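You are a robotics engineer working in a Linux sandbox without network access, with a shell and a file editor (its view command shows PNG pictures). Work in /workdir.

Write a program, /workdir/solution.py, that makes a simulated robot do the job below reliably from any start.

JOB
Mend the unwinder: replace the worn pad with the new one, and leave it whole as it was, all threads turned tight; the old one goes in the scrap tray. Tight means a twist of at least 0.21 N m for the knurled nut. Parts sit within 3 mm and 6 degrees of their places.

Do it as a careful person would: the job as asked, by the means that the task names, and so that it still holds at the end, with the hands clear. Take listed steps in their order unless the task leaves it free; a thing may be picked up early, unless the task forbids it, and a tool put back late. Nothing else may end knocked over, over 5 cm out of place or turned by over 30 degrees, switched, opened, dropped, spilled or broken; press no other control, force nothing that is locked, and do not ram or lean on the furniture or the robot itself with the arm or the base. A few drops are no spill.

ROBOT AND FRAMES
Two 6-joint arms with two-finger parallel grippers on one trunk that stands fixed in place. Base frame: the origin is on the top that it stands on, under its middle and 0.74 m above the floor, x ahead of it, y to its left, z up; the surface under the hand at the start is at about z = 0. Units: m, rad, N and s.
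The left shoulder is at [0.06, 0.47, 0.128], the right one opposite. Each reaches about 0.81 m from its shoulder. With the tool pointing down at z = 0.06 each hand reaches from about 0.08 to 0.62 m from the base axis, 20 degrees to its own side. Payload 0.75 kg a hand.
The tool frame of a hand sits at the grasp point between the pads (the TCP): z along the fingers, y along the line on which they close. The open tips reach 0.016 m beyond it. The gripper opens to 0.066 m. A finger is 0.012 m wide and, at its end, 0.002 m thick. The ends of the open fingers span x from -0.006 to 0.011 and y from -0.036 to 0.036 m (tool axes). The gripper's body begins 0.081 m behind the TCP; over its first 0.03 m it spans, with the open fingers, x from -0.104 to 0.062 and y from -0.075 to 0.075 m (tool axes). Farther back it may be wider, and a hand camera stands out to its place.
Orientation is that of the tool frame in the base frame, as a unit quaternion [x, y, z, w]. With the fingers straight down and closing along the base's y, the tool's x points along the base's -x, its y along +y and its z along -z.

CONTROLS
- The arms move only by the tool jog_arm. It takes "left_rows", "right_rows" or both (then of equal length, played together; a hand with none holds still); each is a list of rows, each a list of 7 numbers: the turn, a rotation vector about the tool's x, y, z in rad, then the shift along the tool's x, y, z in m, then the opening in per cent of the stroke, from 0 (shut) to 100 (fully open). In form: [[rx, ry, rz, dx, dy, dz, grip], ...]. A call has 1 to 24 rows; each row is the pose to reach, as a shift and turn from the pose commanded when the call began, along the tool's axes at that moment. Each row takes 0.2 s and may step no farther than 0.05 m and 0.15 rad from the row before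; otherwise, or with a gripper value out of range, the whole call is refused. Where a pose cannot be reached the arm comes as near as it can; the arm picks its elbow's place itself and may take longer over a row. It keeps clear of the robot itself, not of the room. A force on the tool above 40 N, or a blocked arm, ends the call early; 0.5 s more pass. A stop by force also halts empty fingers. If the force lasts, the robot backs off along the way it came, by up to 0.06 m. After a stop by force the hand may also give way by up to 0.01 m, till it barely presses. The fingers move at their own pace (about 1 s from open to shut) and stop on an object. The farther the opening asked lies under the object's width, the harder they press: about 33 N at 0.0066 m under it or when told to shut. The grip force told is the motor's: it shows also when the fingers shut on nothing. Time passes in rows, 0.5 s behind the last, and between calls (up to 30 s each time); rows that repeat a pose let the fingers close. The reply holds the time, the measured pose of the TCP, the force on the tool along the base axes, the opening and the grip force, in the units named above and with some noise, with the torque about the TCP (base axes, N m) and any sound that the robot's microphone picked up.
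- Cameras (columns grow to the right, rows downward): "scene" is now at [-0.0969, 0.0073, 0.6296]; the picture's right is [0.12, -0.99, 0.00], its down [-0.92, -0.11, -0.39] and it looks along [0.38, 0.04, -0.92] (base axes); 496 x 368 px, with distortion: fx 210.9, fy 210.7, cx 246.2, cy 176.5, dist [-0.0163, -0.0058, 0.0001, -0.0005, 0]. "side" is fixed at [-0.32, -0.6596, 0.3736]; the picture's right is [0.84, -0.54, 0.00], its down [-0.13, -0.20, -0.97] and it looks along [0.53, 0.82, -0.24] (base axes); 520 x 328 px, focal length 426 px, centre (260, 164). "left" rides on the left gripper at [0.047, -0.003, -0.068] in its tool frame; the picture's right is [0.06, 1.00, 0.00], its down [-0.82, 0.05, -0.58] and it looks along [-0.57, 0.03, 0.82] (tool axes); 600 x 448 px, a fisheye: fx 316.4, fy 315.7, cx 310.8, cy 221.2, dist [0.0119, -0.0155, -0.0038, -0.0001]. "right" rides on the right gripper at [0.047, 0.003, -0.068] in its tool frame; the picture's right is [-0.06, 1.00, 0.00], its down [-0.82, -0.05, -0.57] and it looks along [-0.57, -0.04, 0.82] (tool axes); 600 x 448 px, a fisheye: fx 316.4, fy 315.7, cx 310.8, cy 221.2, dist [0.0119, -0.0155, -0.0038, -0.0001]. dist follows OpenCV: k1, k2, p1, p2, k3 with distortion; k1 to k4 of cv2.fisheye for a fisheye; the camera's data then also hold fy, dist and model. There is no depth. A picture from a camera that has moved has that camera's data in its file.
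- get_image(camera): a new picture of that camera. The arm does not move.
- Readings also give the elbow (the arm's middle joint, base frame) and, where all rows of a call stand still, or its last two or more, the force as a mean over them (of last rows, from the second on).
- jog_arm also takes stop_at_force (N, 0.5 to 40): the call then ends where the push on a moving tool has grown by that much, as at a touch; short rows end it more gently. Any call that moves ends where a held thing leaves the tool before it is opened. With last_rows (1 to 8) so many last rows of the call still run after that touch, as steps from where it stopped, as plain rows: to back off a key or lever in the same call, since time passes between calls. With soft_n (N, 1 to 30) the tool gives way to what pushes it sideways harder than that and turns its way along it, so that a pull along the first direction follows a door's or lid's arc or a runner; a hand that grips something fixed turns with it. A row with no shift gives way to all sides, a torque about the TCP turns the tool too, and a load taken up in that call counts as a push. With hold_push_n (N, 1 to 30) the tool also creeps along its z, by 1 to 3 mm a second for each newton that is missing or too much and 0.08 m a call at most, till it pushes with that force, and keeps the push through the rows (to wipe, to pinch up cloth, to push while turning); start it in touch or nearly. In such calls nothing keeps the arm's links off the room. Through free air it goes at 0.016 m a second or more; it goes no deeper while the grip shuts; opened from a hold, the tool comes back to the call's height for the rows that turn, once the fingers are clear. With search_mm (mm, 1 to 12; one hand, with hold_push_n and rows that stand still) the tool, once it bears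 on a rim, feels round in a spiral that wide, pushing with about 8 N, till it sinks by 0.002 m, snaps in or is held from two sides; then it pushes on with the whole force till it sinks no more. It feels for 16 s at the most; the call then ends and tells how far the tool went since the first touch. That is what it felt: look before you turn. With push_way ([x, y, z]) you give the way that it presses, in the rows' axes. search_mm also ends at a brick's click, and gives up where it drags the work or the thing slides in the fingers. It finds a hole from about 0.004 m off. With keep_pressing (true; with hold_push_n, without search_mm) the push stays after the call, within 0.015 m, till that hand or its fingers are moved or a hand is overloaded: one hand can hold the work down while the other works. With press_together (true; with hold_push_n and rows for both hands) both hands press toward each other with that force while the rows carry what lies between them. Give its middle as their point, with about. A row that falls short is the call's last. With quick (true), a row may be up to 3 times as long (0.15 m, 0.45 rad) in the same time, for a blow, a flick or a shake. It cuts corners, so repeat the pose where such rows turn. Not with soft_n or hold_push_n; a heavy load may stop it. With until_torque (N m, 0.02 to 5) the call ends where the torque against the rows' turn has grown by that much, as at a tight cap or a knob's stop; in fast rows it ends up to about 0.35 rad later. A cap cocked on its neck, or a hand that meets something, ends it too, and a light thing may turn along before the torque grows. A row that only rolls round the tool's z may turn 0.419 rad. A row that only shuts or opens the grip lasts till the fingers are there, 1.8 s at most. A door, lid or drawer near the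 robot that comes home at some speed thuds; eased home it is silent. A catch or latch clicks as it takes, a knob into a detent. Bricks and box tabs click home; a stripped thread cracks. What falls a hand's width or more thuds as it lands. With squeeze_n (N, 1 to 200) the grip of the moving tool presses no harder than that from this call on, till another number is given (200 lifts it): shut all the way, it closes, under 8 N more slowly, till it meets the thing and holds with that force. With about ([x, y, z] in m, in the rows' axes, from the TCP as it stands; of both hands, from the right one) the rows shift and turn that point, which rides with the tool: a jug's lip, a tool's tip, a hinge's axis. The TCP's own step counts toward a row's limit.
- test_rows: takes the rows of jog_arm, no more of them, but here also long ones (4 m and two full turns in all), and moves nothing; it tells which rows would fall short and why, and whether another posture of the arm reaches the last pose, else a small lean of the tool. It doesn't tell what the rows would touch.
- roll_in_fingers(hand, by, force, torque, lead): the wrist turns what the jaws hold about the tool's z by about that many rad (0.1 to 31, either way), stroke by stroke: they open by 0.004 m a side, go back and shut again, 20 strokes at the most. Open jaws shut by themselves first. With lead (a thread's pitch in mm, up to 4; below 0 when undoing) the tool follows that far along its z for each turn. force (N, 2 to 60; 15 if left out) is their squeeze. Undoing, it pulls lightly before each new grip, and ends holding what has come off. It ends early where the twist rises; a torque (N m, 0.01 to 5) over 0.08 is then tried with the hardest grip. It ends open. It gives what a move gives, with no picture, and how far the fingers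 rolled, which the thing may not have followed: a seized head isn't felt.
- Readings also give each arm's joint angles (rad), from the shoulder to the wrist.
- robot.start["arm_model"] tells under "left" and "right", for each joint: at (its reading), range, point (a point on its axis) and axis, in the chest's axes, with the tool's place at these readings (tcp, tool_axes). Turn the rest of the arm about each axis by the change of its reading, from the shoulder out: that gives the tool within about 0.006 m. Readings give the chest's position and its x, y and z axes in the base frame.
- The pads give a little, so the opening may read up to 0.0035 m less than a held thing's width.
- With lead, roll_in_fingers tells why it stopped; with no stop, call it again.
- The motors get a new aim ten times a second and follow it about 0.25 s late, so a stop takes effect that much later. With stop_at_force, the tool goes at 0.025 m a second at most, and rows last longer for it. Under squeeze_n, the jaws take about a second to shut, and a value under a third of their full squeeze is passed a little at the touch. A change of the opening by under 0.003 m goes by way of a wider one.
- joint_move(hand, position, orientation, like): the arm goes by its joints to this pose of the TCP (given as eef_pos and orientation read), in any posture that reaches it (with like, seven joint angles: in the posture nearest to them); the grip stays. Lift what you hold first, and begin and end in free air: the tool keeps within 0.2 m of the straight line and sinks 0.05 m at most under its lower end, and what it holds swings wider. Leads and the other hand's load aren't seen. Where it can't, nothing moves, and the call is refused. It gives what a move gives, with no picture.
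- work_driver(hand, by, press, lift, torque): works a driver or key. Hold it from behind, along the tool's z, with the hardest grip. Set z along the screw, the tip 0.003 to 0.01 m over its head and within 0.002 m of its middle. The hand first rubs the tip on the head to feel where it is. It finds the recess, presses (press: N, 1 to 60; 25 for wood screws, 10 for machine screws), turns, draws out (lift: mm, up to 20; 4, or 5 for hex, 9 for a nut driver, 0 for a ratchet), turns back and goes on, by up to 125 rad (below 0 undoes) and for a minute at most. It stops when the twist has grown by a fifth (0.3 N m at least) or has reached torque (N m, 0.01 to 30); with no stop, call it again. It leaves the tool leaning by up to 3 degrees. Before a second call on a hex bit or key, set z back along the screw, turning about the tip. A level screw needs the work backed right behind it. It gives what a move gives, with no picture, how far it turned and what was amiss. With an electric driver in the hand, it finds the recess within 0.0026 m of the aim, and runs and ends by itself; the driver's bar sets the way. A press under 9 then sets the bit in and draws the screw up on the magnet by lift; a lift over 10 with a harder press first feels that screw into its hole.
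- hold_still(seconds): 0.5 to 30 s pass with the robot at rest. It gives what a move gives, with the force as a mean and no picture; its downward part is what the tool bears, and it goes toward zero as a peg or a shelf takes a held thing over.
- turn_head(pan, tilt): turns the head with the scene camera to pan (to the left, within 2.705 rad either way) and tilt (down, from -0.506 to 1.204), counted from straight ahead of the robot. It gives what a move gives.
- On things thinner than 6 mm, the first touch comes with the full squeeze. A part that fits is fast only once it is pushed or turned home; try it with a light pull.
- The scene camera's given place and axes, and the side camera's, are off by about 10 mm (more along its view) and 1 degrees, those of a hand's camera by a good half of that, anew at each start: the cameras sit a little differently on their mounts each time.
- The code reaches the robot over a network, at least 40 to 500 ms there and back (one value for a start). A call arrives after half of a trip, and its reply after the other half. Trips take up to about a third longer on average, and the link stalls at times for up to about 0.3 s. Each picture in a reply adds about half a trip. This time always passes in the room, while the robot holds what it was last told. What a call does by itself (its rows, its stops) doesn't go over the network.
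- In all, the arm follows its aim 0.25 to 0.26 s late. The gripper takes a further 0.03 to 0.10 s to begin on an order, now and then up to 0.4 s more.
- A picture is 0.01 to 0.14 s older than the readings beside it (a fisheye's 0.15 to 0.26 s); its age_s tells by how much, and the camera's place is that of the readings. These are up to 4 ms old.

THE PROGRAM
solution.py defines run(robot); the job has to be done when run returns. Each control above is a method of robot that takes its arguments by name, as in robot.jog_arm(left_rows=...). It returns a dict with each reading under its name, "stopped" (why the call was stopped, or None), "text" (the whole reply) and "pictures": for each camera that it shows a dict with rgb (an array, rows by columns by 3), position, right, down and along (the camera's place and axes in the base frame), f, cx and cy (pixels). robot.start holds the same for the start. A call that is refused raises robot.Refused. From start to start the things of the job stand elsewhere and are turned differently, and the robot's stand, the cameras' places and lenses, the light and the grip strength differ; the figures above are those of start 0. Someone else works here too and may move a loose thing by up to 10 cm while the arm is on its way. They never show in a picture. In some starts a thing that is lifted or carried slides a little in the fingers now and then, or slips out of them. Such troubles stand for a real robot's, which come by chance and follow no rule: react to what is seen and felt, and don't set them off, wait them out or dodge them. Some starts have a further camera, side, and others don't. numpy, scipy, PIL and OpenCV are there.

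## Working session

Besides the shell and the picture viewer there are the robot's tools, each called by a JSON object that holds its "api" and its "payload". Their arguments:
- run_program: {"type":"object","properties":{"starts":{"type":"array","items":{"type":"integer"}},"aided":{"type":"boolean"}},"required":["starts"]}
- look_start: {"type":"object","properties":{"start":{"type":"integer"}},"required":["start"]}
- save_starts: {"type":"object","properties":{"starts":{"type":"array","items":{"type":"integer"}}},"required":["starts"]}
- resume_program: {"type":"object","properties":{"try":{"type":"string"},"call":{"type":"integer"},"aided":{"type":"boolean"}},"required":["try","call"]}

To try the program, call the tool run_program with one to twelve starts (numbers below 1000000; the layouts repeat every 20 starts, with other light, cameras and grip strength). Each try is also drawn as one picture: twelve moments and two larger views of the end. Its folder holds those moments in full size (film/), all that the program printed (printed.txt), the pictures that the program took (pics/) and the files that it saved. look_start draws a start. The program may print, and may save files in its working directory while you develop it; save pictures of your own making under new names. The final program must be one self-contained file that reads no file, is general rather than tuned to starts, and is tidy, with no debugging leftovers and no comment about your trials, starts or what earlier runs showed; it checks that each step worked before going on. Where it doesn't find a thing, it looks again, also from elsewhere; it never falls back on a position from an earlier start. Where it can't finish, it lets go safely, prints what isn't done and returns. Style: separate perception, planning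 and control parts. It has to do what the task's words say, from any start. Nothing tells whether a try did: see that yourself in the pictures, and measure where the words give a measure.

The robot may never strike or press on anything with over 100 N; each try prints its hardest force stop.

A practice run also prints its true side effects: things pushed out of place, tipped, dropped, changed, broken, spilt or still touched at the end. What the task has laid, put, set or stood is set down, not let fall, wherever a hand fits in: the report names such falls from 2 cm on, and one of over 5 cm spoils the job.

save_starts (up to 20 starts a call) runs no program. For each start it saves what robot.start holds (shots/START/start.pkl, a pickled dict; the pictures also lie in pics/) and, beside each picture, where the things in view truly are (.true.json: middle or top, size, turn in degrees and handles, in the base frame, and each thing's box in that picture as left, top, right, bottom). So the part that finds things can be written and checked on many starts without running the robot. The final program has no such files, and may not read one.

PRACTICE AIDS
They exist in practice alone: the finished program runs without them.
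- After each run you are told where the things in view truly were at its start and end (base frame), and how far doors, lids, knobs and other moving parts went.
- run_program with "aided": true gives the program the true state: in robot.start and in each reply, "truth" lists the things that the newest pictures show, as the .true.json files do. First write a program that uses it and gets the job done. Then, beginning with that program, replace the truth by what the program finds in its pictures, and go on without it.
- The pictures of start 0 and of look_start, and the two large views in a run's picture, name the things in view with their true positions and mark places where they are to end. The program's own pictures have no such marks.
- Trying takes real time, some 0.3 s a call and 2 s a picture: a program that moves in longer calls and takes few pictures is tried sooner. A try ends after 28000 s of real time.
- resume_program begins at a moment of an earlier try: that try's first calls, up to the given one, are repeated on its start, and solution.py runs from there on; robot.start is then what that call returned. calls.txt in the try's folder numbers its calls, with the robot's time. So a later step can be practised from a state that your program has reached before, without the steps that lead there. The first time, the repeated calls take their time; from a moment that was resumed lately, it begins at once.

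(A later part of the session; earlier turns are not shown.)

{"api": "run_program", "payload": {"starts": [100,101,102,103,104,105,106,107,108,109]}}

```text
start 100: the program ran to its end; ended at 1025 s after 493 calls; force stops 0; side effects: none; picture: runs/022_start100/film.png
truly, at the start (base frame, m): new pad middle [0.171, 0.25, 0.005], turned 139.0 degrees; spool platter middle [0.14, 0.05, 0.055], turned -90.0 degrees; sticker roll middle [0.14, 0.05, 0.06], turned -90.0 degrees; top flange middle [0.14, 0.05, 0.089], turned -90.0 degrees; spacer sleeve middle [0.14, 0.05, 0.108], turned -90.0 degrees; knurled nut middle [0.14, 0.05, 0.125], turned -90.0 degrees; pad tray top [0.19, -0.22, 0.004], turned -90.0 degrees; unwinder leaflet middle [0.403, 0.018, 0.133], turned -86.0 degrees; scrap tray middle [0.19, -0.22, 0.013], turned -90.0 degrees
truly, at the end (base frame, m): new pad middle [0.14, 0.049, 0.031], turned 177.0 degrees; spool platter middle [0.14, 0.05, 0.055], turned -94.0 degrees; sticker roll middle [0.14, 0.049, 0.06], turned -92.0 degrees; top flange middle [0.14, 0.05, 0.089], turned -89.0 degrees; spacer sleeve middle [0.14, 0.05, 0.108], turned -89.0 degrees; knurled nut middle [0.14, 0.05, 0.125], turned 23.0 degrees; worn pad middle [0.195, -0.219, 0.009], turned -170.0 degrees; pad tray top [0.19, -0.222, 0.004], turned -90.0 degrees; scrap tray middle [0.19, -0.222, 0.013], turned -90.0 degrees
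The nut is tight, at about 0.40 N m.
The unwinder is mended, and the worn pad is in the scrap tray.

start 101: the program ran to its end; ended at 943 s after 530 calls; force stops 0; side effects: none; picture: runs/022_start101/film.png
truly, at the start (base frame, m): new pad middle [0.131, 0.257, 0.005], turned 63.0 degrees; spool platter middle [0.14, 0.05, 0.055], turned -90.0 degrees; sticker roll middle [0.14, 0.05, 0.06], turned -90.0 degrees; top flange middle [0.14, 0.05, 0.089], turned -90.0 degrees; spacer sleeve middle [0.14, 0.05, 0.108], turned -90.0 degrees; knurled nut middle [0.14, 0.05, 0.125], turned -90.0 degrees; pad tray top [0.19, -0.22, 0.004], turned -90.0 degrees; unwinder leaflet middle [0.396, 0.11, 0.133], turned -101.0 degrees; scrap tray middle [0.19, -0.22, 0.013], turned -90.0 degrees
truly, at the end (base frame, m): new pad middle [0.14, 0.05, 0.031], turned 57.0 degrees; spool platter middle [0.14, 0.05, 0.055], turned -84.0 degrees; sticker roll middle [0.14, 0.05, 0.06], turned -93.0 degrees; top flange middle [0.14, 0.051, 0.089], turned -88.0 degrees; spacer sleeve middle [0.139, 0.05, 0.108], turned -89.0 degrees; knurled nut middle [0.14, 0.05, 0.125], turned 21.0 degrees; worn pad middle [0.189, -0.221, 0.009], turned -170.0 degrees; pad tray top [0.19, -0.22, 0.004], turned -90.0 degrees; scrap tray middle [0.19, -0.22, 0.013], turned -90.0 degrees
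Trying again: the new pad is no longer under the hand.
The nut is tight, at about 0.37 N m.
The unwinder is mended, and the worn pad is in the scrap tray.

start 102: the program ran to its end; ended at 1025 s after 538 calls; force stops 0; side effects: none; picture: runs/022_start102/film.png
truly, at the start (base frame, m): new pad middle [0.202, 0.152, 0.005], turned -43.0 degrees; spool platter middle [0.24, 0.05, 0.055], turned -90.0 degrees; sticker roll middle [0.24, 0.05, 0.06], turned -90.0 degrees; top flange middle [0.24, 0.05, 0.089], turned -90.0 degrees; spacer sleeve middle [0.24, 0.05, 0.108], turned -90.0 degrees; knurled nut middle [0.24, 0.05, 0.125], turned -90.0 degrees; pad tray top [0.29, -0.22, 0.004], turned -90.0 degrees; scrap tray middle [0.29, -0.22, 0.013], turned -90.0 degrees; unwinder leaflet middle [0.54, 0.121, 0.133], turned -96.0 degrees
truly, at the end (base frame, m): new pad middle [0.24, 0.049, 0.031], turned -33.0 degrees; spool platter middle [0.24, 0.05, 0.055], turned -91.0 degrees; sticker roll middle [0.241, 0.049, 0.06], turned -87.0 degrees; top flange middle [0.239, 0.05, 0.089], turned -90.0 degrees; spacer sleeve middle [0.24, 0.05, 0.108], turned -93.0 degrees; knurled nut middle [0.24, 0.05, 0.125], turned 87.0 degrees; worn pad middle [0.293, -0.221, 0.009], turned -162.0 degrees; pad tray top [0.292, -0.224, 0.004], turned -90.0 degrees; scrap tray middle [0.292, -0.224, 0.013], turned -90.0 degrees
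The nut is tight, at about 0.36 N m.
The unwinder is mended, and the worn pad is in the scrap tray.

start 103: the program ran to its end; ended at 941 s after 505 calls; force stops 0; side effects: none; picture: runs/022_start103/film.png
truly, at the start (base frame, m): new pad middle [0.069, 0.153, 0.005], turned -99.0 degrees; spool platter middle [0.14, -0.05, 0.055], turned -90.0 degrees; sticker roll middle [0.14, -0.05, 0.06], turned -90.0 degrees; top flange middle [0.14, -0.05, 0.089], turned -90.0 degrees; spacer sleeve middle [0.14, -0.05, 0.108], turned -90.0 degrees; knurled nut middle [0.14, -0.05, 0.125], turned -90.0 degrees; pad tray top [0.19, -0.32, 0.004], turned -90.0 degrees; scrap tray middle [0.19, -0.32, 0.013], turned -90.0 degrees
truly, at the end (base frame, m): new pad middle [0.139, -0.05, 0.031], turned -81.0 degrees; spool platter middle [0.14, -0.05, 0.055], turned -98.0 degrees; sticker roll middle [0.141, -0.05, 0.06], turned -87.0 degrees; top flange middle [0.14, -0.049, 0.089], turned -92.0 degrees; spacer sleeve middle [0.14, -0.049, 0.108], turned -91.0 degrees; knurled nut middle [0.14, -0.05, 0.125], turned 29.0 degrees; worn pad middle [0.198, -0.328, 0.009], turned 161.0 degrees; pad tray top [0.19, -0.32, 0.004], turned -90.0 degrees; scrap tray middle [0.19, -0.32, 0.013], turned -90.0 degrees
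Trying again: the roll has left the fingers.
Trying again: the right hand was stopped (stopped in row 22 (right hand): the held thing left the tool; the commanded pose is now the measured one).
The nut is tight, at about 0.35 N m.
The unwinder is mended, and the worn pad is in the scrap tray.

start 104: the program ran to its end; ended at 1050 s after 518 calls; force stops 0; side effects: none; picture: runs/022_start104/film.png
truly, at the start (base frame, m): new pad middle [0.464, 0.012, 0.005], turned -64.0 degrees; spool platter middle [0.34, 0.05, 0.055], turned -90.0 degrees; sticker roll middle [0.34, 0.05, 0.06], turned -90.0 degrees; top flange middle [0.34, 0.05, 0.089], turned -90.0 degrees; spacer sleeve middle [0.34, 0.05, 0.108], turned -90.0 degrees; knurled nut middle [0.34, 0.05, 0.125], turned -90.0 degrees; pad tray top [0.39, -0.22, 0.004], turned -90.0 degrees; scrap tray middle [0.39, -0.22, 0.013], turned -90.0 degrees; unwinder leaflet middle [0.636, 0.125, 0.133], turned -94.0 degrees
truly, at the end (base frame, m): new pad middle [0.339, 0.05, 0.031], turned -42.0 degrees; spool platter middle [0.34, 0.051, 0.055], turned -91.0 degrees; sticker roll middle [0.34, 0.051, 0.06], turned -91.0 degrees; top flange middle [0.341, 0.05, 0.089], turned -91.0 degrees; spacer sleeve middle [0.34, 0.05, 0.108], turned -91.0 degrees; knurled nut middle [0.34, 0.05, 0.125], turned 14.0 degrees; worn pad middle [0.4, -0.219, 0.009], turned -152.0 degrees; pad tray top [0.391, -0.22, 0.004], turned -90.0 degrees; scrap tray middle [0.391, -0.22, 0.013], turned -90.0 degrees
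The nut is tight, at about 0.35 N m.
The unwinder is mended, and the worn pad is in the scrap tray.

start 105: the program ran to its end; ended at 970 s after 504 calls; force stops 0; side effects: none; picture: runs/022_start105/film.png
truly, at the start (base frame, m): new pad middle [0.13, 0.196, 0.005], turned -162.0 degrees; spool platter middle [0.24, 0.05, 0.055], turned -90.0 degrees; sticker roll middle [0.24, 0.05, 0.06], turned -90.0 degrees; top flange middle [0.24, 0.05, 0.089], turned -90.0 degrees; spacer sleeve middle [0.24, 0.05, 0.108], turned -90.0 degrees; knurled nut middle [0.24, 0.05, 0.125], turned -90.0 degrees; pad tray top [0.29, -0.22, 0.004], turned -90.0 degrees; unwinder leaflet middle [0.469, 0.193, 0.133], turned -72.0 degrees; scrap tray middle [0.29, -0.22, 0.013], turned -90.0 degrees
truly, at the end (base frame, m): new pad middle [0.24, 0.049, 0.031], turned -142.0 degrees; spool platter middle [0.24, 0.05, 0.055], turned -91.0 degrees; sticker roll middle [0.24, 0.05, 0.06], turned -89.0 degrees; top flange middle [0.241, 0.05, 0.089], turned -90.0 degrees; spacer sleeve middle [0.24, 0.049, 0.108], turned -92.0 degrees; knurled nut middle [0.24, 0.05, 0.125], turned 82.0 degrees; worn pad middle [0.303, -0.215, 0.009], turned -161.0 degrees; pad tray top [0.292, -0.217, 0.004], turned -90.0 degrees; scrap tray middle [0.292, -0.217, 0.013], turned -90.0 degrees; unwinder leaflet middle [0.469, 0.193, 0.133], turned -72.0 degrees
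The nut is tight, at about 0.40 N m.
The unwinder is mended, and the worn pad is in the scrap tray.

start 106: the program ran to its end; ended at 1066 s after 525 calls; force stops 0; side effects: none; picture: runs/022_start106/film.png
truly, at the start (base frame, m): new pad middle [0.142, 0.178, 0.005], turned -79.0 degrees; spool platter middle [0.34, 0.05, 0.055], turned -90.0 degrees; sticker roll middle [0.34, 0.05, 0.06], turned -90.0 degrees; top flange middle [0.34, 0.05, 0.089], turned -90.0 degrees; spacer sleeve middle [0.34, 0.05, 0.108], turned -90.0 degrees; knurled nut middle [0.34, 0.05, 0.125], turned -90.0 degrees; pad tray top [0.39, -0.22, 0.004], turned -90.0 degrees; scrap tray middle [0.39, -0.22, 0.013], turned -90.0 degrees; unwinder leaflet middle [0.619, 0.112, 0.133], turned -94.0 degrees
truly, at the end (base frame, m): new pad middle [0.34, 0.049, 0.031], turned -41.0 degrees; spool platter middle [0.34, 0.05, 0.055], turned -92.0 degrees; sticker roll middle [0.339, 0.05, 0.06], turned -93.0 degrees; top flange middle [0.34, 0.049, 0.089], turned -92.0 degrees; spacer sleeve middle [0.34, 0.05, 0.108], turned -91.0 degrees; knurled nut middle [0.34, 0.05, 0.125], turned 14.0 degrees; worn pad middle [0.404, -0.213, 0.009], turned -152.0 degrees; pad tray top [0.392, -0.216, 0.004], turned -90.0 degrees; scrap tray middle [0.392, -0.216, 0.013], turned -90.0 degrees
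Trying again: the flange has left the fingers.
The nut is tight, at about 0.40 N m.
The unwinder is mended, and the worn pad is in the scrap tray.

start 107: the program ran to its end; ended at 617 s after 362 calls; force stops 0; side effects: none; picture: runs/022_start107/film.png
truly, at the start (base frame, m): new pad middle [0.133, 0.128, 0.005], turned -119.0 degrees; spool platter middle [0.14, 0.0, 0.055], turned -90.0 degrees; sticker roll middle [0.14, 0.0, 0.06], turned -90.0 degrees; top flange middle [0.14, 0.0, 0.089], turned -90.0 degrees; spacer sleeve middle [0.14, 0.0, 0.108], turned -90.0 degrees; knurled nut middle [0.14, 0.0, 0.125], turned -90.0 degrees; pad tray top [0.19, -0.27, 0.004], turned -90.0 degrees; unwinder leaflet middle [0.397, 0.17, 0.133], turned -105.0 degrees; scrap tray middle [0.19, -0.27, 0.013], turned -90.0 degrees
truly, at the end (base frame, m): new pad middle [0.133, 0.128, 0.005], turned -119.0 degrees; spool platter middle [0.29, 0.426, 0.019], turned -19.0 degrees; sticker roll middle [0.249, 0.308, 0.02], turned -54.0 degrees; top flange middle [0.056, 0.226, 0.01], turned -102.0 degrees; spacer sleeve middle [0.16, 0.258, 0.009], turned -73.0 degrees; knurled nut middle [0.222, 0.223, 0.009], turned 76.0 degrees; worn pad middle [0.14, 0.0, 0.031], turned -79.0 degrees; pad tray top [0.19, -0.27, 0.004], turned -90.0 degrees; unwinder leaflet middle [0.397, 0.17, 0.133], turned -105.0 degrees; scrap tray middle [0.19, -0.27, 0.013], turned -90.0 degrees
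Trying again: the fingers did not close on the worn pad.
Trying again: the fingers did not close on the worn pad.
Trying again: the fingers did not close on the worn pad.
Trying again: the fingers did not close on the worn pad.
Trying again: the fingers did not close on the worn pad.
Trying again: the right hand was stopped (stopped in row 5 (right hand): the held thing left the tool; the commanded pose is now the measured one).
Trying again: the right hand was stopped (stopped in row 8 (right hand): the held thing left the tool; the commanded pose is now the measured one).
Trying again: the fingers did not close on the worn pad.
Trying again: the right hand was stopped (stopped in row 12 (right hand): the held thing left the tool; the commanded pose is now the measured one).
Trying again: the right hand was stopped (stopped in row 4 (right hand): the held thing left the tool; the commanded pose is now the measured one).
Stopped: no try at it worked. Not done: put the worn pad in the scrap tray; put on the new pad; put on the platter; put on the roll; put on the flange; put on the sleeve; put on the nut; check the scrap tray and take the hands away.

start 108: the program ran to its end; ended at 985 s after 509 calls; force stops 0; side effects: none; picture: runs/022_start108/film.png
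truly, at the start (base frame, m): new pad middle [0.081, 0.166, 0.005], turned -27.0 degrees; spool platter middle [0.14, -0.05, 0.055], turned -90.0 degrees; sticker roll middle [0.14, -0.05, 0.06], turned -90.0 degrees; top flange middle [0.14, -0.05, 0.089], turned -90.0 degrees; spacer sleeve middle [0.14, -0.05, 0.108], turned -90.0 degrees; knurled nut middle [0.14, -0.05, 0.125], turned -90.0 degrees; pad tray top [0.19, -0.32, 0.004], turned -90.0 degrees; scrap tray middle [0.19, -0.32, 0.013], turned -90.0 degrees; unwinder leaflet middle [0.361, -0.005, 0.133], turned -86.0 degrees
truly, at the end (base frame, m): new pad middle [0.141, -0.05, 0.031], turned -27.0 degrees; spool platter middle [0.14, -0.05, 0.055], turned -92.0 degrees; sticker roll middle [0.14, -0.049, 0.06], turned -88.0 degrees; top flange middle [0.14, -0.05, 0.089], turned -91.0 degrees; spacer sleeve middle [0.14, -0.05, 0.108], turned -91.0 degrees; knurled nut middle [0.14, -0.05, 0.125], turned 29.0 degrees; worn pad middle [0.199, -0.326, 0.009], turned 158.0 degrees; pad tray top [0.191, -0.32, 0.004], turned -90.0 degrees; scrap tray middle [0.191, -0.32, 0.013], turned -90.0 degrees
The nut is tight, at about 0.41 N m.
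The unwinder is mended, and the worn pad is in the scrap tray.

start 109: the program ran to its end; ended at 998 s after 518 calls; force stops 0; side effects: none; picture: runs/022_start109/film.png
truly, at the start (base frame, m): new pad middle [0.14, 0.209, 0.005], turned 131.0 degrees; spool platter middle [0.24, 0.05, 0.055], turned -90.0 degrees; sticker roll middle [0.24, 0.05, 0.06], turned -90.0 degrees; top flange middle [0.24, 0.05, 0.089], turned -90.0 degrees; spacer sleeve middle [0.24, 0.05, 0.108], turned -90.0 degrees; knurled nut middle [0.24, 0.05, 0.125], turned -90.0 degrees; pad tray top [0.29, -0.22, 0.004], turned -90.0 degrees; unwinder leaflet middle [0.5, 0.05, 0.133], turned -83.0 degrees; scrap tray middle [0.29, -0.22, 0.013], turned -90.0 degrees
truly, at the end (base frame, m): new pad middle [0.24, 0.05, 0.031], turned 149.0 degrees; spool platter middle [0.24, 0.05, 0.055], turned -92.0 degrees; sticker roll middle [0.24, 0.051, 0.06], turned -87.0 degrees; top flange middle [0.24, 0.05, 0.089], turned -90.0 degrees; spacer sleeve middle [0.24, 0.05, 0.108], turned -90.0 degrees; knurled nut middle [0.24, 0.05, 0.125], turned 32.0 degrees; worn pad middle [0.302, -0.217, 0.009], turned -161.0 degrees; pad tray top [0.292, -0.219, 0.004], turned -90.0 degrees; scrap tray middle [0.292, -0.219, 0.013], turned -90.0 degrees
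The nut is tight, at about 0.38 N m.
The unwinder is mended, and the worn pad is in the scrap tray.
```

```bash
cd /workdir && ls && ls runs | tail -15 && cat runs/022_start107/printed.txt && wc -l src/*.py
```

```text
exp
pics
runs
shots
solution.py
src
src_v12
src_v13
src_v14
src_v15
src_v16
src_v17
start0
tools
view
021_start12
021_start2
021_start3
021_start6
021_start9
022_start100
022_start101
022_start102
022_start103
022_start104
022_start105
022_start106
022_start107
022_start108
022_start109
Trying again: the fingers did not close on the worn pad.
Trying again: the fingers did not close on the worn pad.
Trying again: the fingers did not close on the worn pad.
Trying again: the fingers did not close on the worn pad.
Trying again: the fingers did not close on the worn pad.
Trying again: the right hand was stopped (stopped in row 5 (right hand): the held thing left the tool; the commanded pose is now the measured one).
Trying again: the right hand was stopped (stopped in row 8 (right hand): the held thing left the tool; the commanded pose is now the measured one).
Trying again: the fingers did not close on the worn pad.
Trying again: the right hand was stopped (stopped in row 12 (right hand): the held thing left the tool; the commanded pose is now the measured one).
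Trying again: the right hand was stopped (stopped in row 4 (right hand): the held thing left the tool; the commanded pose is now the measured one).
Stopped: no try at it worked. Not done: put the worn pad in the scrap tray; put on the new pad; put on the platter; put on the roll; put on the flange; put on the sleeve; put on the nut; check the scrap tray and take the hands away.
  159 src/00_geometry.py
  226 src/10_models.py
  271 src/20_perception.py
  249 src/25_finding.py
  227 src/30_planning.py
  191 src/40_control.py
  567 src/50_job.py
 1890 total
```

```bash
cd /workdir && ls runs/022_start107 runs/022_start107/pics | head -150 && wc -l runs/022_start107/calls.txt
```

```text
runs/022_start107:
calls.txt
film
film.png
pics
printed.txt
solution.py

runs/022_start107/pics:
000_left.json
000_left.png
000_right.json
000_right.png
000_scene.json
000_scene.png
000_side.json
000_side.png
004_left.json
004_left.png
006_left.json
006_left.png
010_right.json
010_right.png
012_right.json
012_right.png
015_scene.json
015_scene.png
018_left.json
018_left.png
020_left.json
020_left.png
023_right.json
023_right.png
025_right.json
025_right.png
026_scene.json
026_scene.png
030_left.json
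030_left.png
032_left.json
032_left.png
037_left.json
037_left.png
049_right.json
049_right.png
057_right.json
057_right.png
064_right.json
064_right.png
072_right.json
072_right.png
080_right.json
080_right.png
090_right.json
090_right.png
103_right.json
103_right.png
113_left.json
113_left.png
114_right.json
114_right.png
115_scene.json
115_scene.png
117_left.json
117_left.png
125_left.json
125_left.png
129_left.json
129_left.png
131_left.json
131_left.png
135_left.json
135_left.png
142_left.json
142_left.png
143_right.json
143_right.png
144_scene.json
144_scene.png
146_left.json
146_left.png
152_left.json
152_left.png
155_left.json
155_left.png
157_left.json
157_left.png
161_left.json
161_left.png
167_left.json
167_left.png
169_right.json
169_right.png
170_scene.json
170_scene.png
172_left.json
172_left.png
178_left.json
178_left.png
181_left.json
181_left.png
183_left.json
183_left.png
186_left.json
186_left.png
194_left.json
194_left.png
195_right.json
195_right.png
196_scene.json
196_scene.png
198_left.json
198_left.png
206_left.json
206_left.png
209_left.json
209_left.png
211_left.json
211_left.png
215_left.json
215_left.png
222_left.json
222_left.png
223_right.json
223_right.png
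224_scene.json
224_scene.png
226_left.json
226_left.png
232_left.json
232_left.png
238_right.json
238_right.png
240_right.json
240_right.png
246_right.json
246_right.png
250_left.json
250_left.png
253_right.json
253_right.png
255_right.json
255_right.png
259_right.json
259_right.png
266_left.json
266_left.png
269_right.json
269_right.png
271_right.json
362 runs/022_start107/calls.txt
```

```bash
cd /workdir && cat src/00_geometry.py src/10_models.py
```

```text
"""Replace the brake pad of the sticker unwinder.

The nut, sleeve, flange, roll and platter come off the spindle and are set down
on the table, the worn pad goes into the scrap tray, and the stack is rebuilt on
the new pad.  The arms' readings are some degrees off, so every pose is taken
from pictures: models of the things are fitted to the edges seen, and one filter
keeps the poses of the things, the cameras and the arms consistent.

Parts of this file: geometry, models, perception, planning, control, the job.
Units are m, rad, N and s; poses are 4 x 4 matrices in the base frame.
"""
from contextlib import suppress
from dataclasses import dataclass
from functools import partial

import cv2
import numpy as np
from scipy import ndimage
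from scipy.spatial import ConvexHull, cKDTree

HANDS = ("left", "right")
UP = np.array([0.0, 0.0, 1.0])
FULL_OPENING = 0.066


def other(hand):
    return HANDS[1 - HANDS.index(hand)]


class Failure(Exception):
    """A step of the job could not be done."""


class Mishap(Failure):
    """A step went wrong in a way that another try may put right."""


# ============================================================== geometry

def turn(vector):
    return cv2.Rodrigues(np.asarray(vector, float))[0]


def turn_vector(axes):
    spin = 0.5 * np.array([axes[2, 1] - axes[1, 2], axes[0, 2] - axes[2, 0], axes[1, 0] - axes[0, 1]])
    sine = np.linalg.norm(spin)
    angle = np.arctan2(sine, 0.5 * (np.trace(axes) - 1))
    if angle > 3.0:
        return cv2.Rodrigues(np.ascontiguousarray(axes))[0].ravel()
    return spin * angle / max(sine, 1e-12)


def make_pose(position=(0, 0, 0), axes=np.eye(3)):
    left, _, right = np.linalg.svd(axes)
    pose = np.eye(4)
    pose[:3, :3], pose[:3, 3] = left @ right, position
    return pose


def inverse(pose):
    return make_pose(-pose[:3, 3] @ pose[:3, :3], pose[:3, :3].T)


def transform(pose, points):
    return np.asarray(points) @ pose[:3, :3].T + pose[:3, 3]


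def shifted(pose, shift):
    return make_pose(pose[:3, 3] + shift, pose[:3, :3])


def raised(pose, height):
    return shifted(pose, height * UP)


def between(start, end, share):
    spin = turn_vector(end[:3, :3] @ start[:3, :3].T)
    return make_pose(start[:3, 3] + share * (end[:3, 3] - start[:3, 3]), turn(share * spin) @ start[:3, :3])


def gap(start, end):
    """Distance and angle between two poses."""
    return (np.linalg.norm(end[:3, 3] - start[:3, 3]),
            np.linalg.norm(turn_vector(end[:3, :3] @ start[:3, :3].T)))


def adjoint(pose):
    """Maps a twist (turn, shift) in the pose's own axes to one about the base origin."""
    axes = pose[:3, :3]
    return np.block([[axes, np.zeros((3, 3))], [np.cross(pose[:3, 3], axes.T).T, axes]])


def wrapped(angle):
    return (angle + np.pi) % (2 * np.pi) - np.pi


def heading(yaw):
    return np.array([np.cos(yaw), np.sin(yaw), 0.0])


def bearing(start, end):
    return np.arctan2(end[1] - start[1], end[0] - start[0])


def tool_axes(yaw, pitch=0.0):
    """Fingers down, camera behind them as seen along yaw; pitch leans the fingers forward."""
    return turn(yaw * UP) @ turn([0, np.pi - pitch, 0])


def tool_yaw(pose):
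    return np.arctan2(-pose[0, 1], pose[1, 1])


def lean(pose):
    """Angle between a pose's z axis and the vertical."""
    return np.arccos(np.clip(pose[2, 2], -1, 1))


class Kinematics:
    """The six turning joints of one arm."""

    def __init__(self, model, chest):
        self.joints = [j for j, (low, high) in enumerate(model["range"]) if high > low]
        axes = np.array(model["axis"])[self.joints] @ chest[:3, :3].T
        self.axes = axes / np.linalg.norm(axes, axis=1, keepdims=True)
        self.points = transform(chest, np.array(model["point"])[self.joints])
        self.zero = np.array(model["at"])[self.joints]
        self.limits = np.array(model["range"])[self.joints]
        self.home = chest @ make_pose(model["tcp"], np.array(model["tool_axes"]).T)
        self.shoulder = self.points[1]
        self.senses = np.sign([self.axes[0] @ UP, -self.axes[5] @ self.home[:3, 2]])  # of waist and roll, seen from above

    def forward(self, angles):
        """The tool's pose, and each joint's twist about the base origin as columns."""
        moved, axes, points = np.eye(4), [], []
        for axis, point, angle in zip(self.axes, self.points, angles - self.zero):
            axes.append(moved[:3, :3] @ axis)
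            points.append(transform(moved, point))
            step = np.eye(4)
            step[:3, :3] = turn(axis * angle)
            step[:3, 3] = point - step[:3, :3] @ point
            moved = moved @ step
        return moved @ self.home, np.vstack([np.transpose(axes), np.cross(points, axes).T])

    def solve(self, pose, seed=None):
        """Joint angles near the seed (or with the elbow up) that give the pose, or None."""
        swing = bearing(self.shoulder, pose[:3, 3])
        waist, roll = self.senses * [swing, wrapped(tool_yaw(pose) - swing)]
        angles = np.array([waist, 0.2, 1.5, 0.0, 1.2, roll] if seed is None else seed)
        for _ in range(40):
            now, twists = self.forward(angles)
            error = np.r_[0.2 * turn_vector(pose[:3, :3] @ now[:3, :3].T), pose[:3, 3] - now[:3, 3]]
            if np.abs(error).max() < 2e-5:
                inside = (angles > self.limits[:, 0] + 0.03) & (angles < self.limits[:, 1] - 0.03)
                return angles if inside.all() else None
            slope = np.vstack([0.2 * twists[:3], twists[3:] + np.cross(twists[:3].T, now[:3, 3]).T])
            step = np.linalg.solve(slope.T @ slope + 1e-5 * np.eye(6), slope.T @ error)
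            angles += step / max(1.0, np.abs(step).max() / 0.3)
        return None


# ================================================================ models

def ring_samples(centre, radius, height, count):
    angles = np.arange(count) * 2 * np.pi / count
    outward = np.c_[np.cos(angles), np.sin(angles), np.zeros(count)]
    return np.r_[centre, height] + radius * outward, np.cross(UP, outward), outward


def line_samples(start, end, count):
    start, end = np.asarray(start, float), np.asarray(end, float)
    shares = (np.arange(count)[:, None] + 0.5) / count
    return start + shares * (end - start), np.tile((end - start) / np.linalg.norm(end - start), (count, 1))


def joined(pieces):
    """Stacks pieces of (points, tangents, weight) into three arrays."""
    return (np.vstack([piece[0] for piece in pieces]), np.vstack([piece[1] for piece in pieces]),
            np.concatenate([np.broadcast_to(piece[2], len(piece[0])) for piece in pieces]))


@dataclass(frozen=True)
class Solid:
    """Upright cylinders (radius, bottom, top[, x, y]), a bore, and a slab with rounded edges."""
    cylinders: tuple = ()
    bore: float = 0.0
    slab: tuple = ()  # x from, x to, y from, y to, height, rounding
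    wall: float = np.inf  # thickness of sides and floor, where the slab is hollow
    rounding: float = 0.0008

    @property
    def height(self):
        return max(cylinder[2] for cylinder in self.cylinders)

    @property
    def radius(self):
        return max(cylinder[0] for cylinder in self.cylinders)

    def edges(self, eye, pixel):
        """Points, tangents and weights of the edges facing the eye; pixel is a pixel's size there."""
        pieces = self._slab_edges(eye, pixel) if self.slab else []
        for radius, bottom, top, *centre in self.cylinders:
            pieces += self._cylinder_edges(np.array(centre or [0, 0]), radius, bottom, top, eye, pixel)
        if self.bore and not 0 < eye[2] < self.height:
            count = int(np.clip(2 * self.bore / pixel, 8, 60))
            pieces.append((*ring_samples([0, 0], self.bore, self.height * (eye[2] > 0), count)[:2], 0.7))
        return joined(pieces)

    def _cylinder_edges(self, centre, radius, bottom, top, eye, pixel):
        pieces = []
        for height, face in ((top, UP), (bottom, -UP)):
            points, tangents, outward = ring_samples(centre, radius, height, int(np.clip(1.6 * radius / pixel, 8, 120)))
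            sight = (eye - points) / np.linalg.norm(eye - points, axis=1, keepdims=True)
            wall_slant, face_slant = np.sum(sight * outward, axis=1), sight @ face
            outline = (wall_slant > 0) != (face_slant > 0)
            crease = (face_slant > 0) & (wall_slant * (top - bottom) > 5 * pixel)
            grazing = np.arctan2(np.abs(wall_slant), np.abs(face_slant))[:, None]
            points = points + self.rounding * ((np.cos(grazing) - 1) * outward + (np.sin(grazing) - 1) * face)
            pieces.append((points[outline], tangents[outline], 1.0))
            pieces.append((points[crease], tangents[crease], 0.3))
        away = np.linalg.norm(eye[:2] - centre)
        if away > radius:
            count = int((top - bottom) * away / np.linalg.norm(eye - np.r_[centre, top]) / (3 * pixel))
            for side in (-1, 1) if count else ():
                foot = np.r_[centre, 0] + radius * heading(bearing(centre, eye) + side * np.arccos(radius / away))
                pieces.append((*line_samples(foot + bottom * UP, foot + top * UP, count), 1.0))
        return pieces

    def _slab_edges(self, eye, pixel):
        x0, x1, y0, y1, height, rounding = self.slab
        corners = np.array([[x0, y0, 0], [x1, y0, 0], [x1, y1, 0], [x0, y1, 0]])
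        pieces = []
        for start, end in zip(corners, np.roll(corners, -1, axis=0)):
            length = np.linalg.norm(end - start)
            along = (end - start) / length
            outward = np.cross(along, UP)
            beyond = (eye - start) @ outward
            level = rounding if beyond > 0 else height - rounding
            grazing = (eye[2] - level) * outward - (beyond + rounding) * UP
            offset = level * UP + rounding * (grazing / np.linalg.norm(grazing) - outward)
            count = int(np.clip(length / (6 * pixel), 6, 50))
            pieces.append((*line_samples(start + offset + 0.008 * along, end + offset - 0.008 * along, count), 1.0))
        return pieces

    def hides(self, points, eye):
        """Which points lie behind a cylinder as seen from the eye."""
        hidden = np.zeros(len(points), bool)
        sight = eye - points
        rise = np.where(np.abs(sight[:, 2]) < 1e-9, 1e-9, sight[:, 2])
        run = np.sum(sight[:, :2] ** 2, axis=1) + 1e-15
        for radius, bottom, top, *centre in self.cylinders:
            offset = points[:, :2] - (centre or [0, 0])
            middle = -np.sum(offset * sight[:, :2], axis=1) / run
            spread = middle ** 2 - (np.sum(offset ** 2, axis=1) - (radius - 3e-4) ** 2) / run
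            half = np.sqrt(np.maximum(spread, 0))
            ends = (np.array([[bottom + 3e-4], [top - 3e-4]]) - points[:, 2]) / rise
            enter = np.maximum(np.maximum(middle - half, ends.min(axis=0)), 0)
            leave = np.minimum(np.minimum(middle + half, ends.max(axis=0)), 1)
            hidden |= leave > enter
        return hidden

    def distance(self, points):
        """How far outside the solid each point lies."""
        beyond = [np.c_[np.linalg.norm(points[:, :2] - (centre or [0, 0]), axis=1) - radius, bottom - points[:, 2],
                        points[:, 2] - top] for radius, bottom, top, *centre in self.cylinders]
        if self.slab:
            x0, x1, y0, y1, height, _ = self.slab
            outside = np.maximum([x0, y0, 0] - points, points - [x1, y1, height])
            outside[:, 0] = np.maximum(outside[:, 0], -outside[:, :2].max(axis=1) - self.wall)
            beyond.append(outside)
        return np.linalg.norm(np.maximum(beyond, 0), axis=2).min(axis=0)

    def covers(self, points):
        """Which points lie within the slab's outline."""
        x0, x1, y0, y1 = self.slab[:4]
        return np.all((points[..., :2] > [x0, y0]) & (points[..., :2] < [x1, y1]), axis=-1)

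    def tops(self, point):
        """Heights of the level faces under or over a point."""
        tops = [top for radius, _, top, *centre in self.cylinders if np.linalg.norm(point[:2] - (centre or [0, 0])) < radius]
        return tops + ([min(self.slab[4], self.wall)] if self.slab and self.covers(point) else [])

    def depth(self, tilt):
        """How far the lowest point lies under the origin when the axis is tilted."""
        return max(radius * abs(np.sin(tilt)) - end * np.cos(tilt) for radius, *ends in self.cylinders for end in ends)


@dataclass(frozen=True)
class Fingers:
    """Both fingers at one opening, in the tool frame."""
    opening: float

    REACH = 0.016
    OUTLINE = (  # of the finger on +y as the hand's camera sees it: from, to, samples
        ((-0.0001, 0.0, 0.016), (0.0084, 0.0, 0.016), 8),
        ((-0.0213, 0.0057, -0.040), (-0.0008, 0.0, 0.016), 28),
        ((0.0091, 0.0016, 0.016), (0.0161, 0.0177, -0.020), 22))
    HULL = ConvexHull([(x, y, z) for xs, ys, z in (((-0.0018, 0.0101), (-0.0008, 0.0026), 0.017),
                                                   ((-0.0150, 0.0171), (0.0027, 0.0187), -0.020),
                                                   ((-0.0320, 0.0320), (0.0070, 0.0380), -0.065))
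                       for x in xs for y in ys])
    BODY = np.array([(x, y, z) for x in np.linspace(-0.104, 0.062, 10) for y in np.linspace(-0.075, 0.075, 9)
                     for z in (-0.081, -0.11, -0.15) if x > -0.05 or abs(y) < 0.04])

    def _placed(self, points, side):
        return (np.asarray(points) + [0, self.opening / 2, 0]) * [1, side, 1]

    def balls(self):
        """Middles and radii of balls that cover the fingers and the gripper's body with a margin."""
        tip, waist, root = self.HULL.points.reshape(3, 4, 3)
        finger = np.vstack([*np.linspace(tip, waist, 6), *np.linspace(waist, root, 4)[1:]])
        points = np.vstack([self._placed(finger, -1), self._placed(finger, 1), self.BODY])
        return points, np.interp(points[:, 2], [-0.081, self.REACH], [0.013, 0.003])

    def edges(self, eye, pixel):
        return joined([(*line_samples(self._placed(start, side), self._placed(end, side), count), 1.0)
                       for side in (-1, 1) for start, end, count in self.OUTLINE])

    def hides(self, points, eye):
        hidden = np.zeros(len(points), bool)
        normals, offsets = self.HULL.equations[:, :3], self.HULL.equations[:, 3]
        for side in (-1, 1):
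            outside = (points * [1, side, 1] - [0, self.opening / 2, 0]) @ normals.T + offsets
            rate = ((eye - points) * [1, side, 1]) @ normals.T + 1e-12
            crossing = -outside / rate
            hidden |= np.where(rate < 0, crossing, 0).max(axis=1) < np.where(rate > 0, crossing, 1).min(axis=1)
        return hidden


SPINDLE_TOP, THREAD_END = 0.129, 0.113


@dataclass(frozen=True)
class Part:
    """A part of the stack, with its origin in the middle of its underside."""
    name: str
    solid: Solid       # its last cylinder is the one gripped
    seat: float        # height of its underside in the assembled unwinder
    hold: float        # height of the fingertips over its underside
    pitch: float = 0.0  # of the tool, so that the gripper's body passes beside the spindle
    ledges: tuple = (SPINDLE_TOP, THREAD_END)  # heights at which its bore may catch on the way down
    fingertip: tuple = (0.004, 0.0, Fingers.REACH)  # the point of the tool that lies on its axis

    @property
    def width(self):
        return 2 * self.solid.cylinders[-1][0]

    def resting_pose(self, ground, yaw=0.0, tilt=0.0):
        """Its pose when it rests with its middle over a point, tilted toward yaw."""
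        axes = turn(yaw * UP) @ turn([0, tilt, 0])
        return make_pose(ground + self.solid.depth(tilt) * UP - 0.5 * self.solid.height * axes[:, 2] * [1, 1, 0], axes)

    def attitudes(self, propped):
        """The yaws and tilts in which it may come to rest after a fall, other than upright."""
        reversible = len(self.solid.cylinders) == 1
        leaning = [(0.0, 0.01), *((yaw, 0.4) for yaw in np.arange(6) * np.pi / 3)]
        lying = [(yaw, np.pi / 2) for yaw in np.arange(6 if reversible else 12) * np.pi / 6]
        return [(0.0, np.pi)] * (not reversible) + lying * (self.solid.height > self.solid.radius) + leaning * propped


UNWINDER = Solid(cylinders=((0.004, 0.026, SPINDLE_TOP), (0.019, 0.008, 0.026), (0.0055, 0.008, 0.049, 0.028, -0.0985)),
                 slab=(-0.0602, 0.0602, -0.1154, 0.0754, 0.0077, 0.003))
TRAY = Solid(slab=(-0.05, 0.05, -0.065, 0.065, 0.025, 0.001), wall=0.004)
TURRET = Solid(((0.1, 0.0, 0.08), (0.065, 0.08, 0.18)))  # under each shoulder
MAST = Solid(((0.05, 0.0, 0.065), (0.036, 0.065, 0.115),
              *((0.03, z, z + 0.04, 0.04 - 0.45 * z, 0.0) for z in np.arange(0.11, 0.5, 0.04))))
LEAFLET = (0.42, 0.193, 0.265)  # width, depth and height of the leaning board
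PAD = Solid(((0.027, 0.0, 0.010),), bore=0.0053)

NUT = Part("nut", Solid(((0.0075, 0.0, 0.0055), (0.0158, 0.0055, 0.017)), bore=0.0044), 0.117, 0.003,
           ledges=(SPINDLE_TOP,), fingertip=(0.0005, 0.0, Fingers.REACH))
SLEEVE = Part("sleeve", Solid(((0.0106, 0.0, 0.018),), bore=0.0047), 0.099, 0.008)
FLANGE = Part("flange", Solid(((0.05, 0.0, 0.0044), (0.0145, 0.0044, 0.019)), bore=0.0046), 0.080, 0.010)
ROLL = Part("roll", Solid(((0.029, 0.0, 0.040),), bore=0.0148), 0.040, 0.028, ledges=(0.074,))
PLATTER = Part("platter", Solid(((0.05, 0.0, 0.0044), (0.012, 0.0044, 0.038)), bore=0.0046), 0.036, 0.024)
WORN_PAD = Part("worn pad", PAD, 0.026, 0.0045, pitch=0.55)
NEW_PAD = Part("new pad", PAD, 0.026, 0.0045, pitch=0.55)
STACK = (PLATTER, ROLL, FLANGE, SLEEVE, NUT)
PARTS = {part.name: part for part in (WORN_PAD, NEW_PAD) + STACK}

TONES = {  # log brightness, log red over green and log green over blue, less those of the table
    "table": (0.0, 0.0, 0.0), "unwinder": (-0.45, -0.23, -0.28),
    "nut": (-0.3, 0.82, -0.18), "sleeve": (0.45, -0.2, -0.22), "flange": (-0.15, -0.7, -0.74),
    "roll": (0.48, -0.18, -0.16), "platter": (0.4, -0.2, -0.25), "worn pad": (-0.5, -0.15, -0.2),
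    "new pad": (0.5, -0.18, -0.14)}
```

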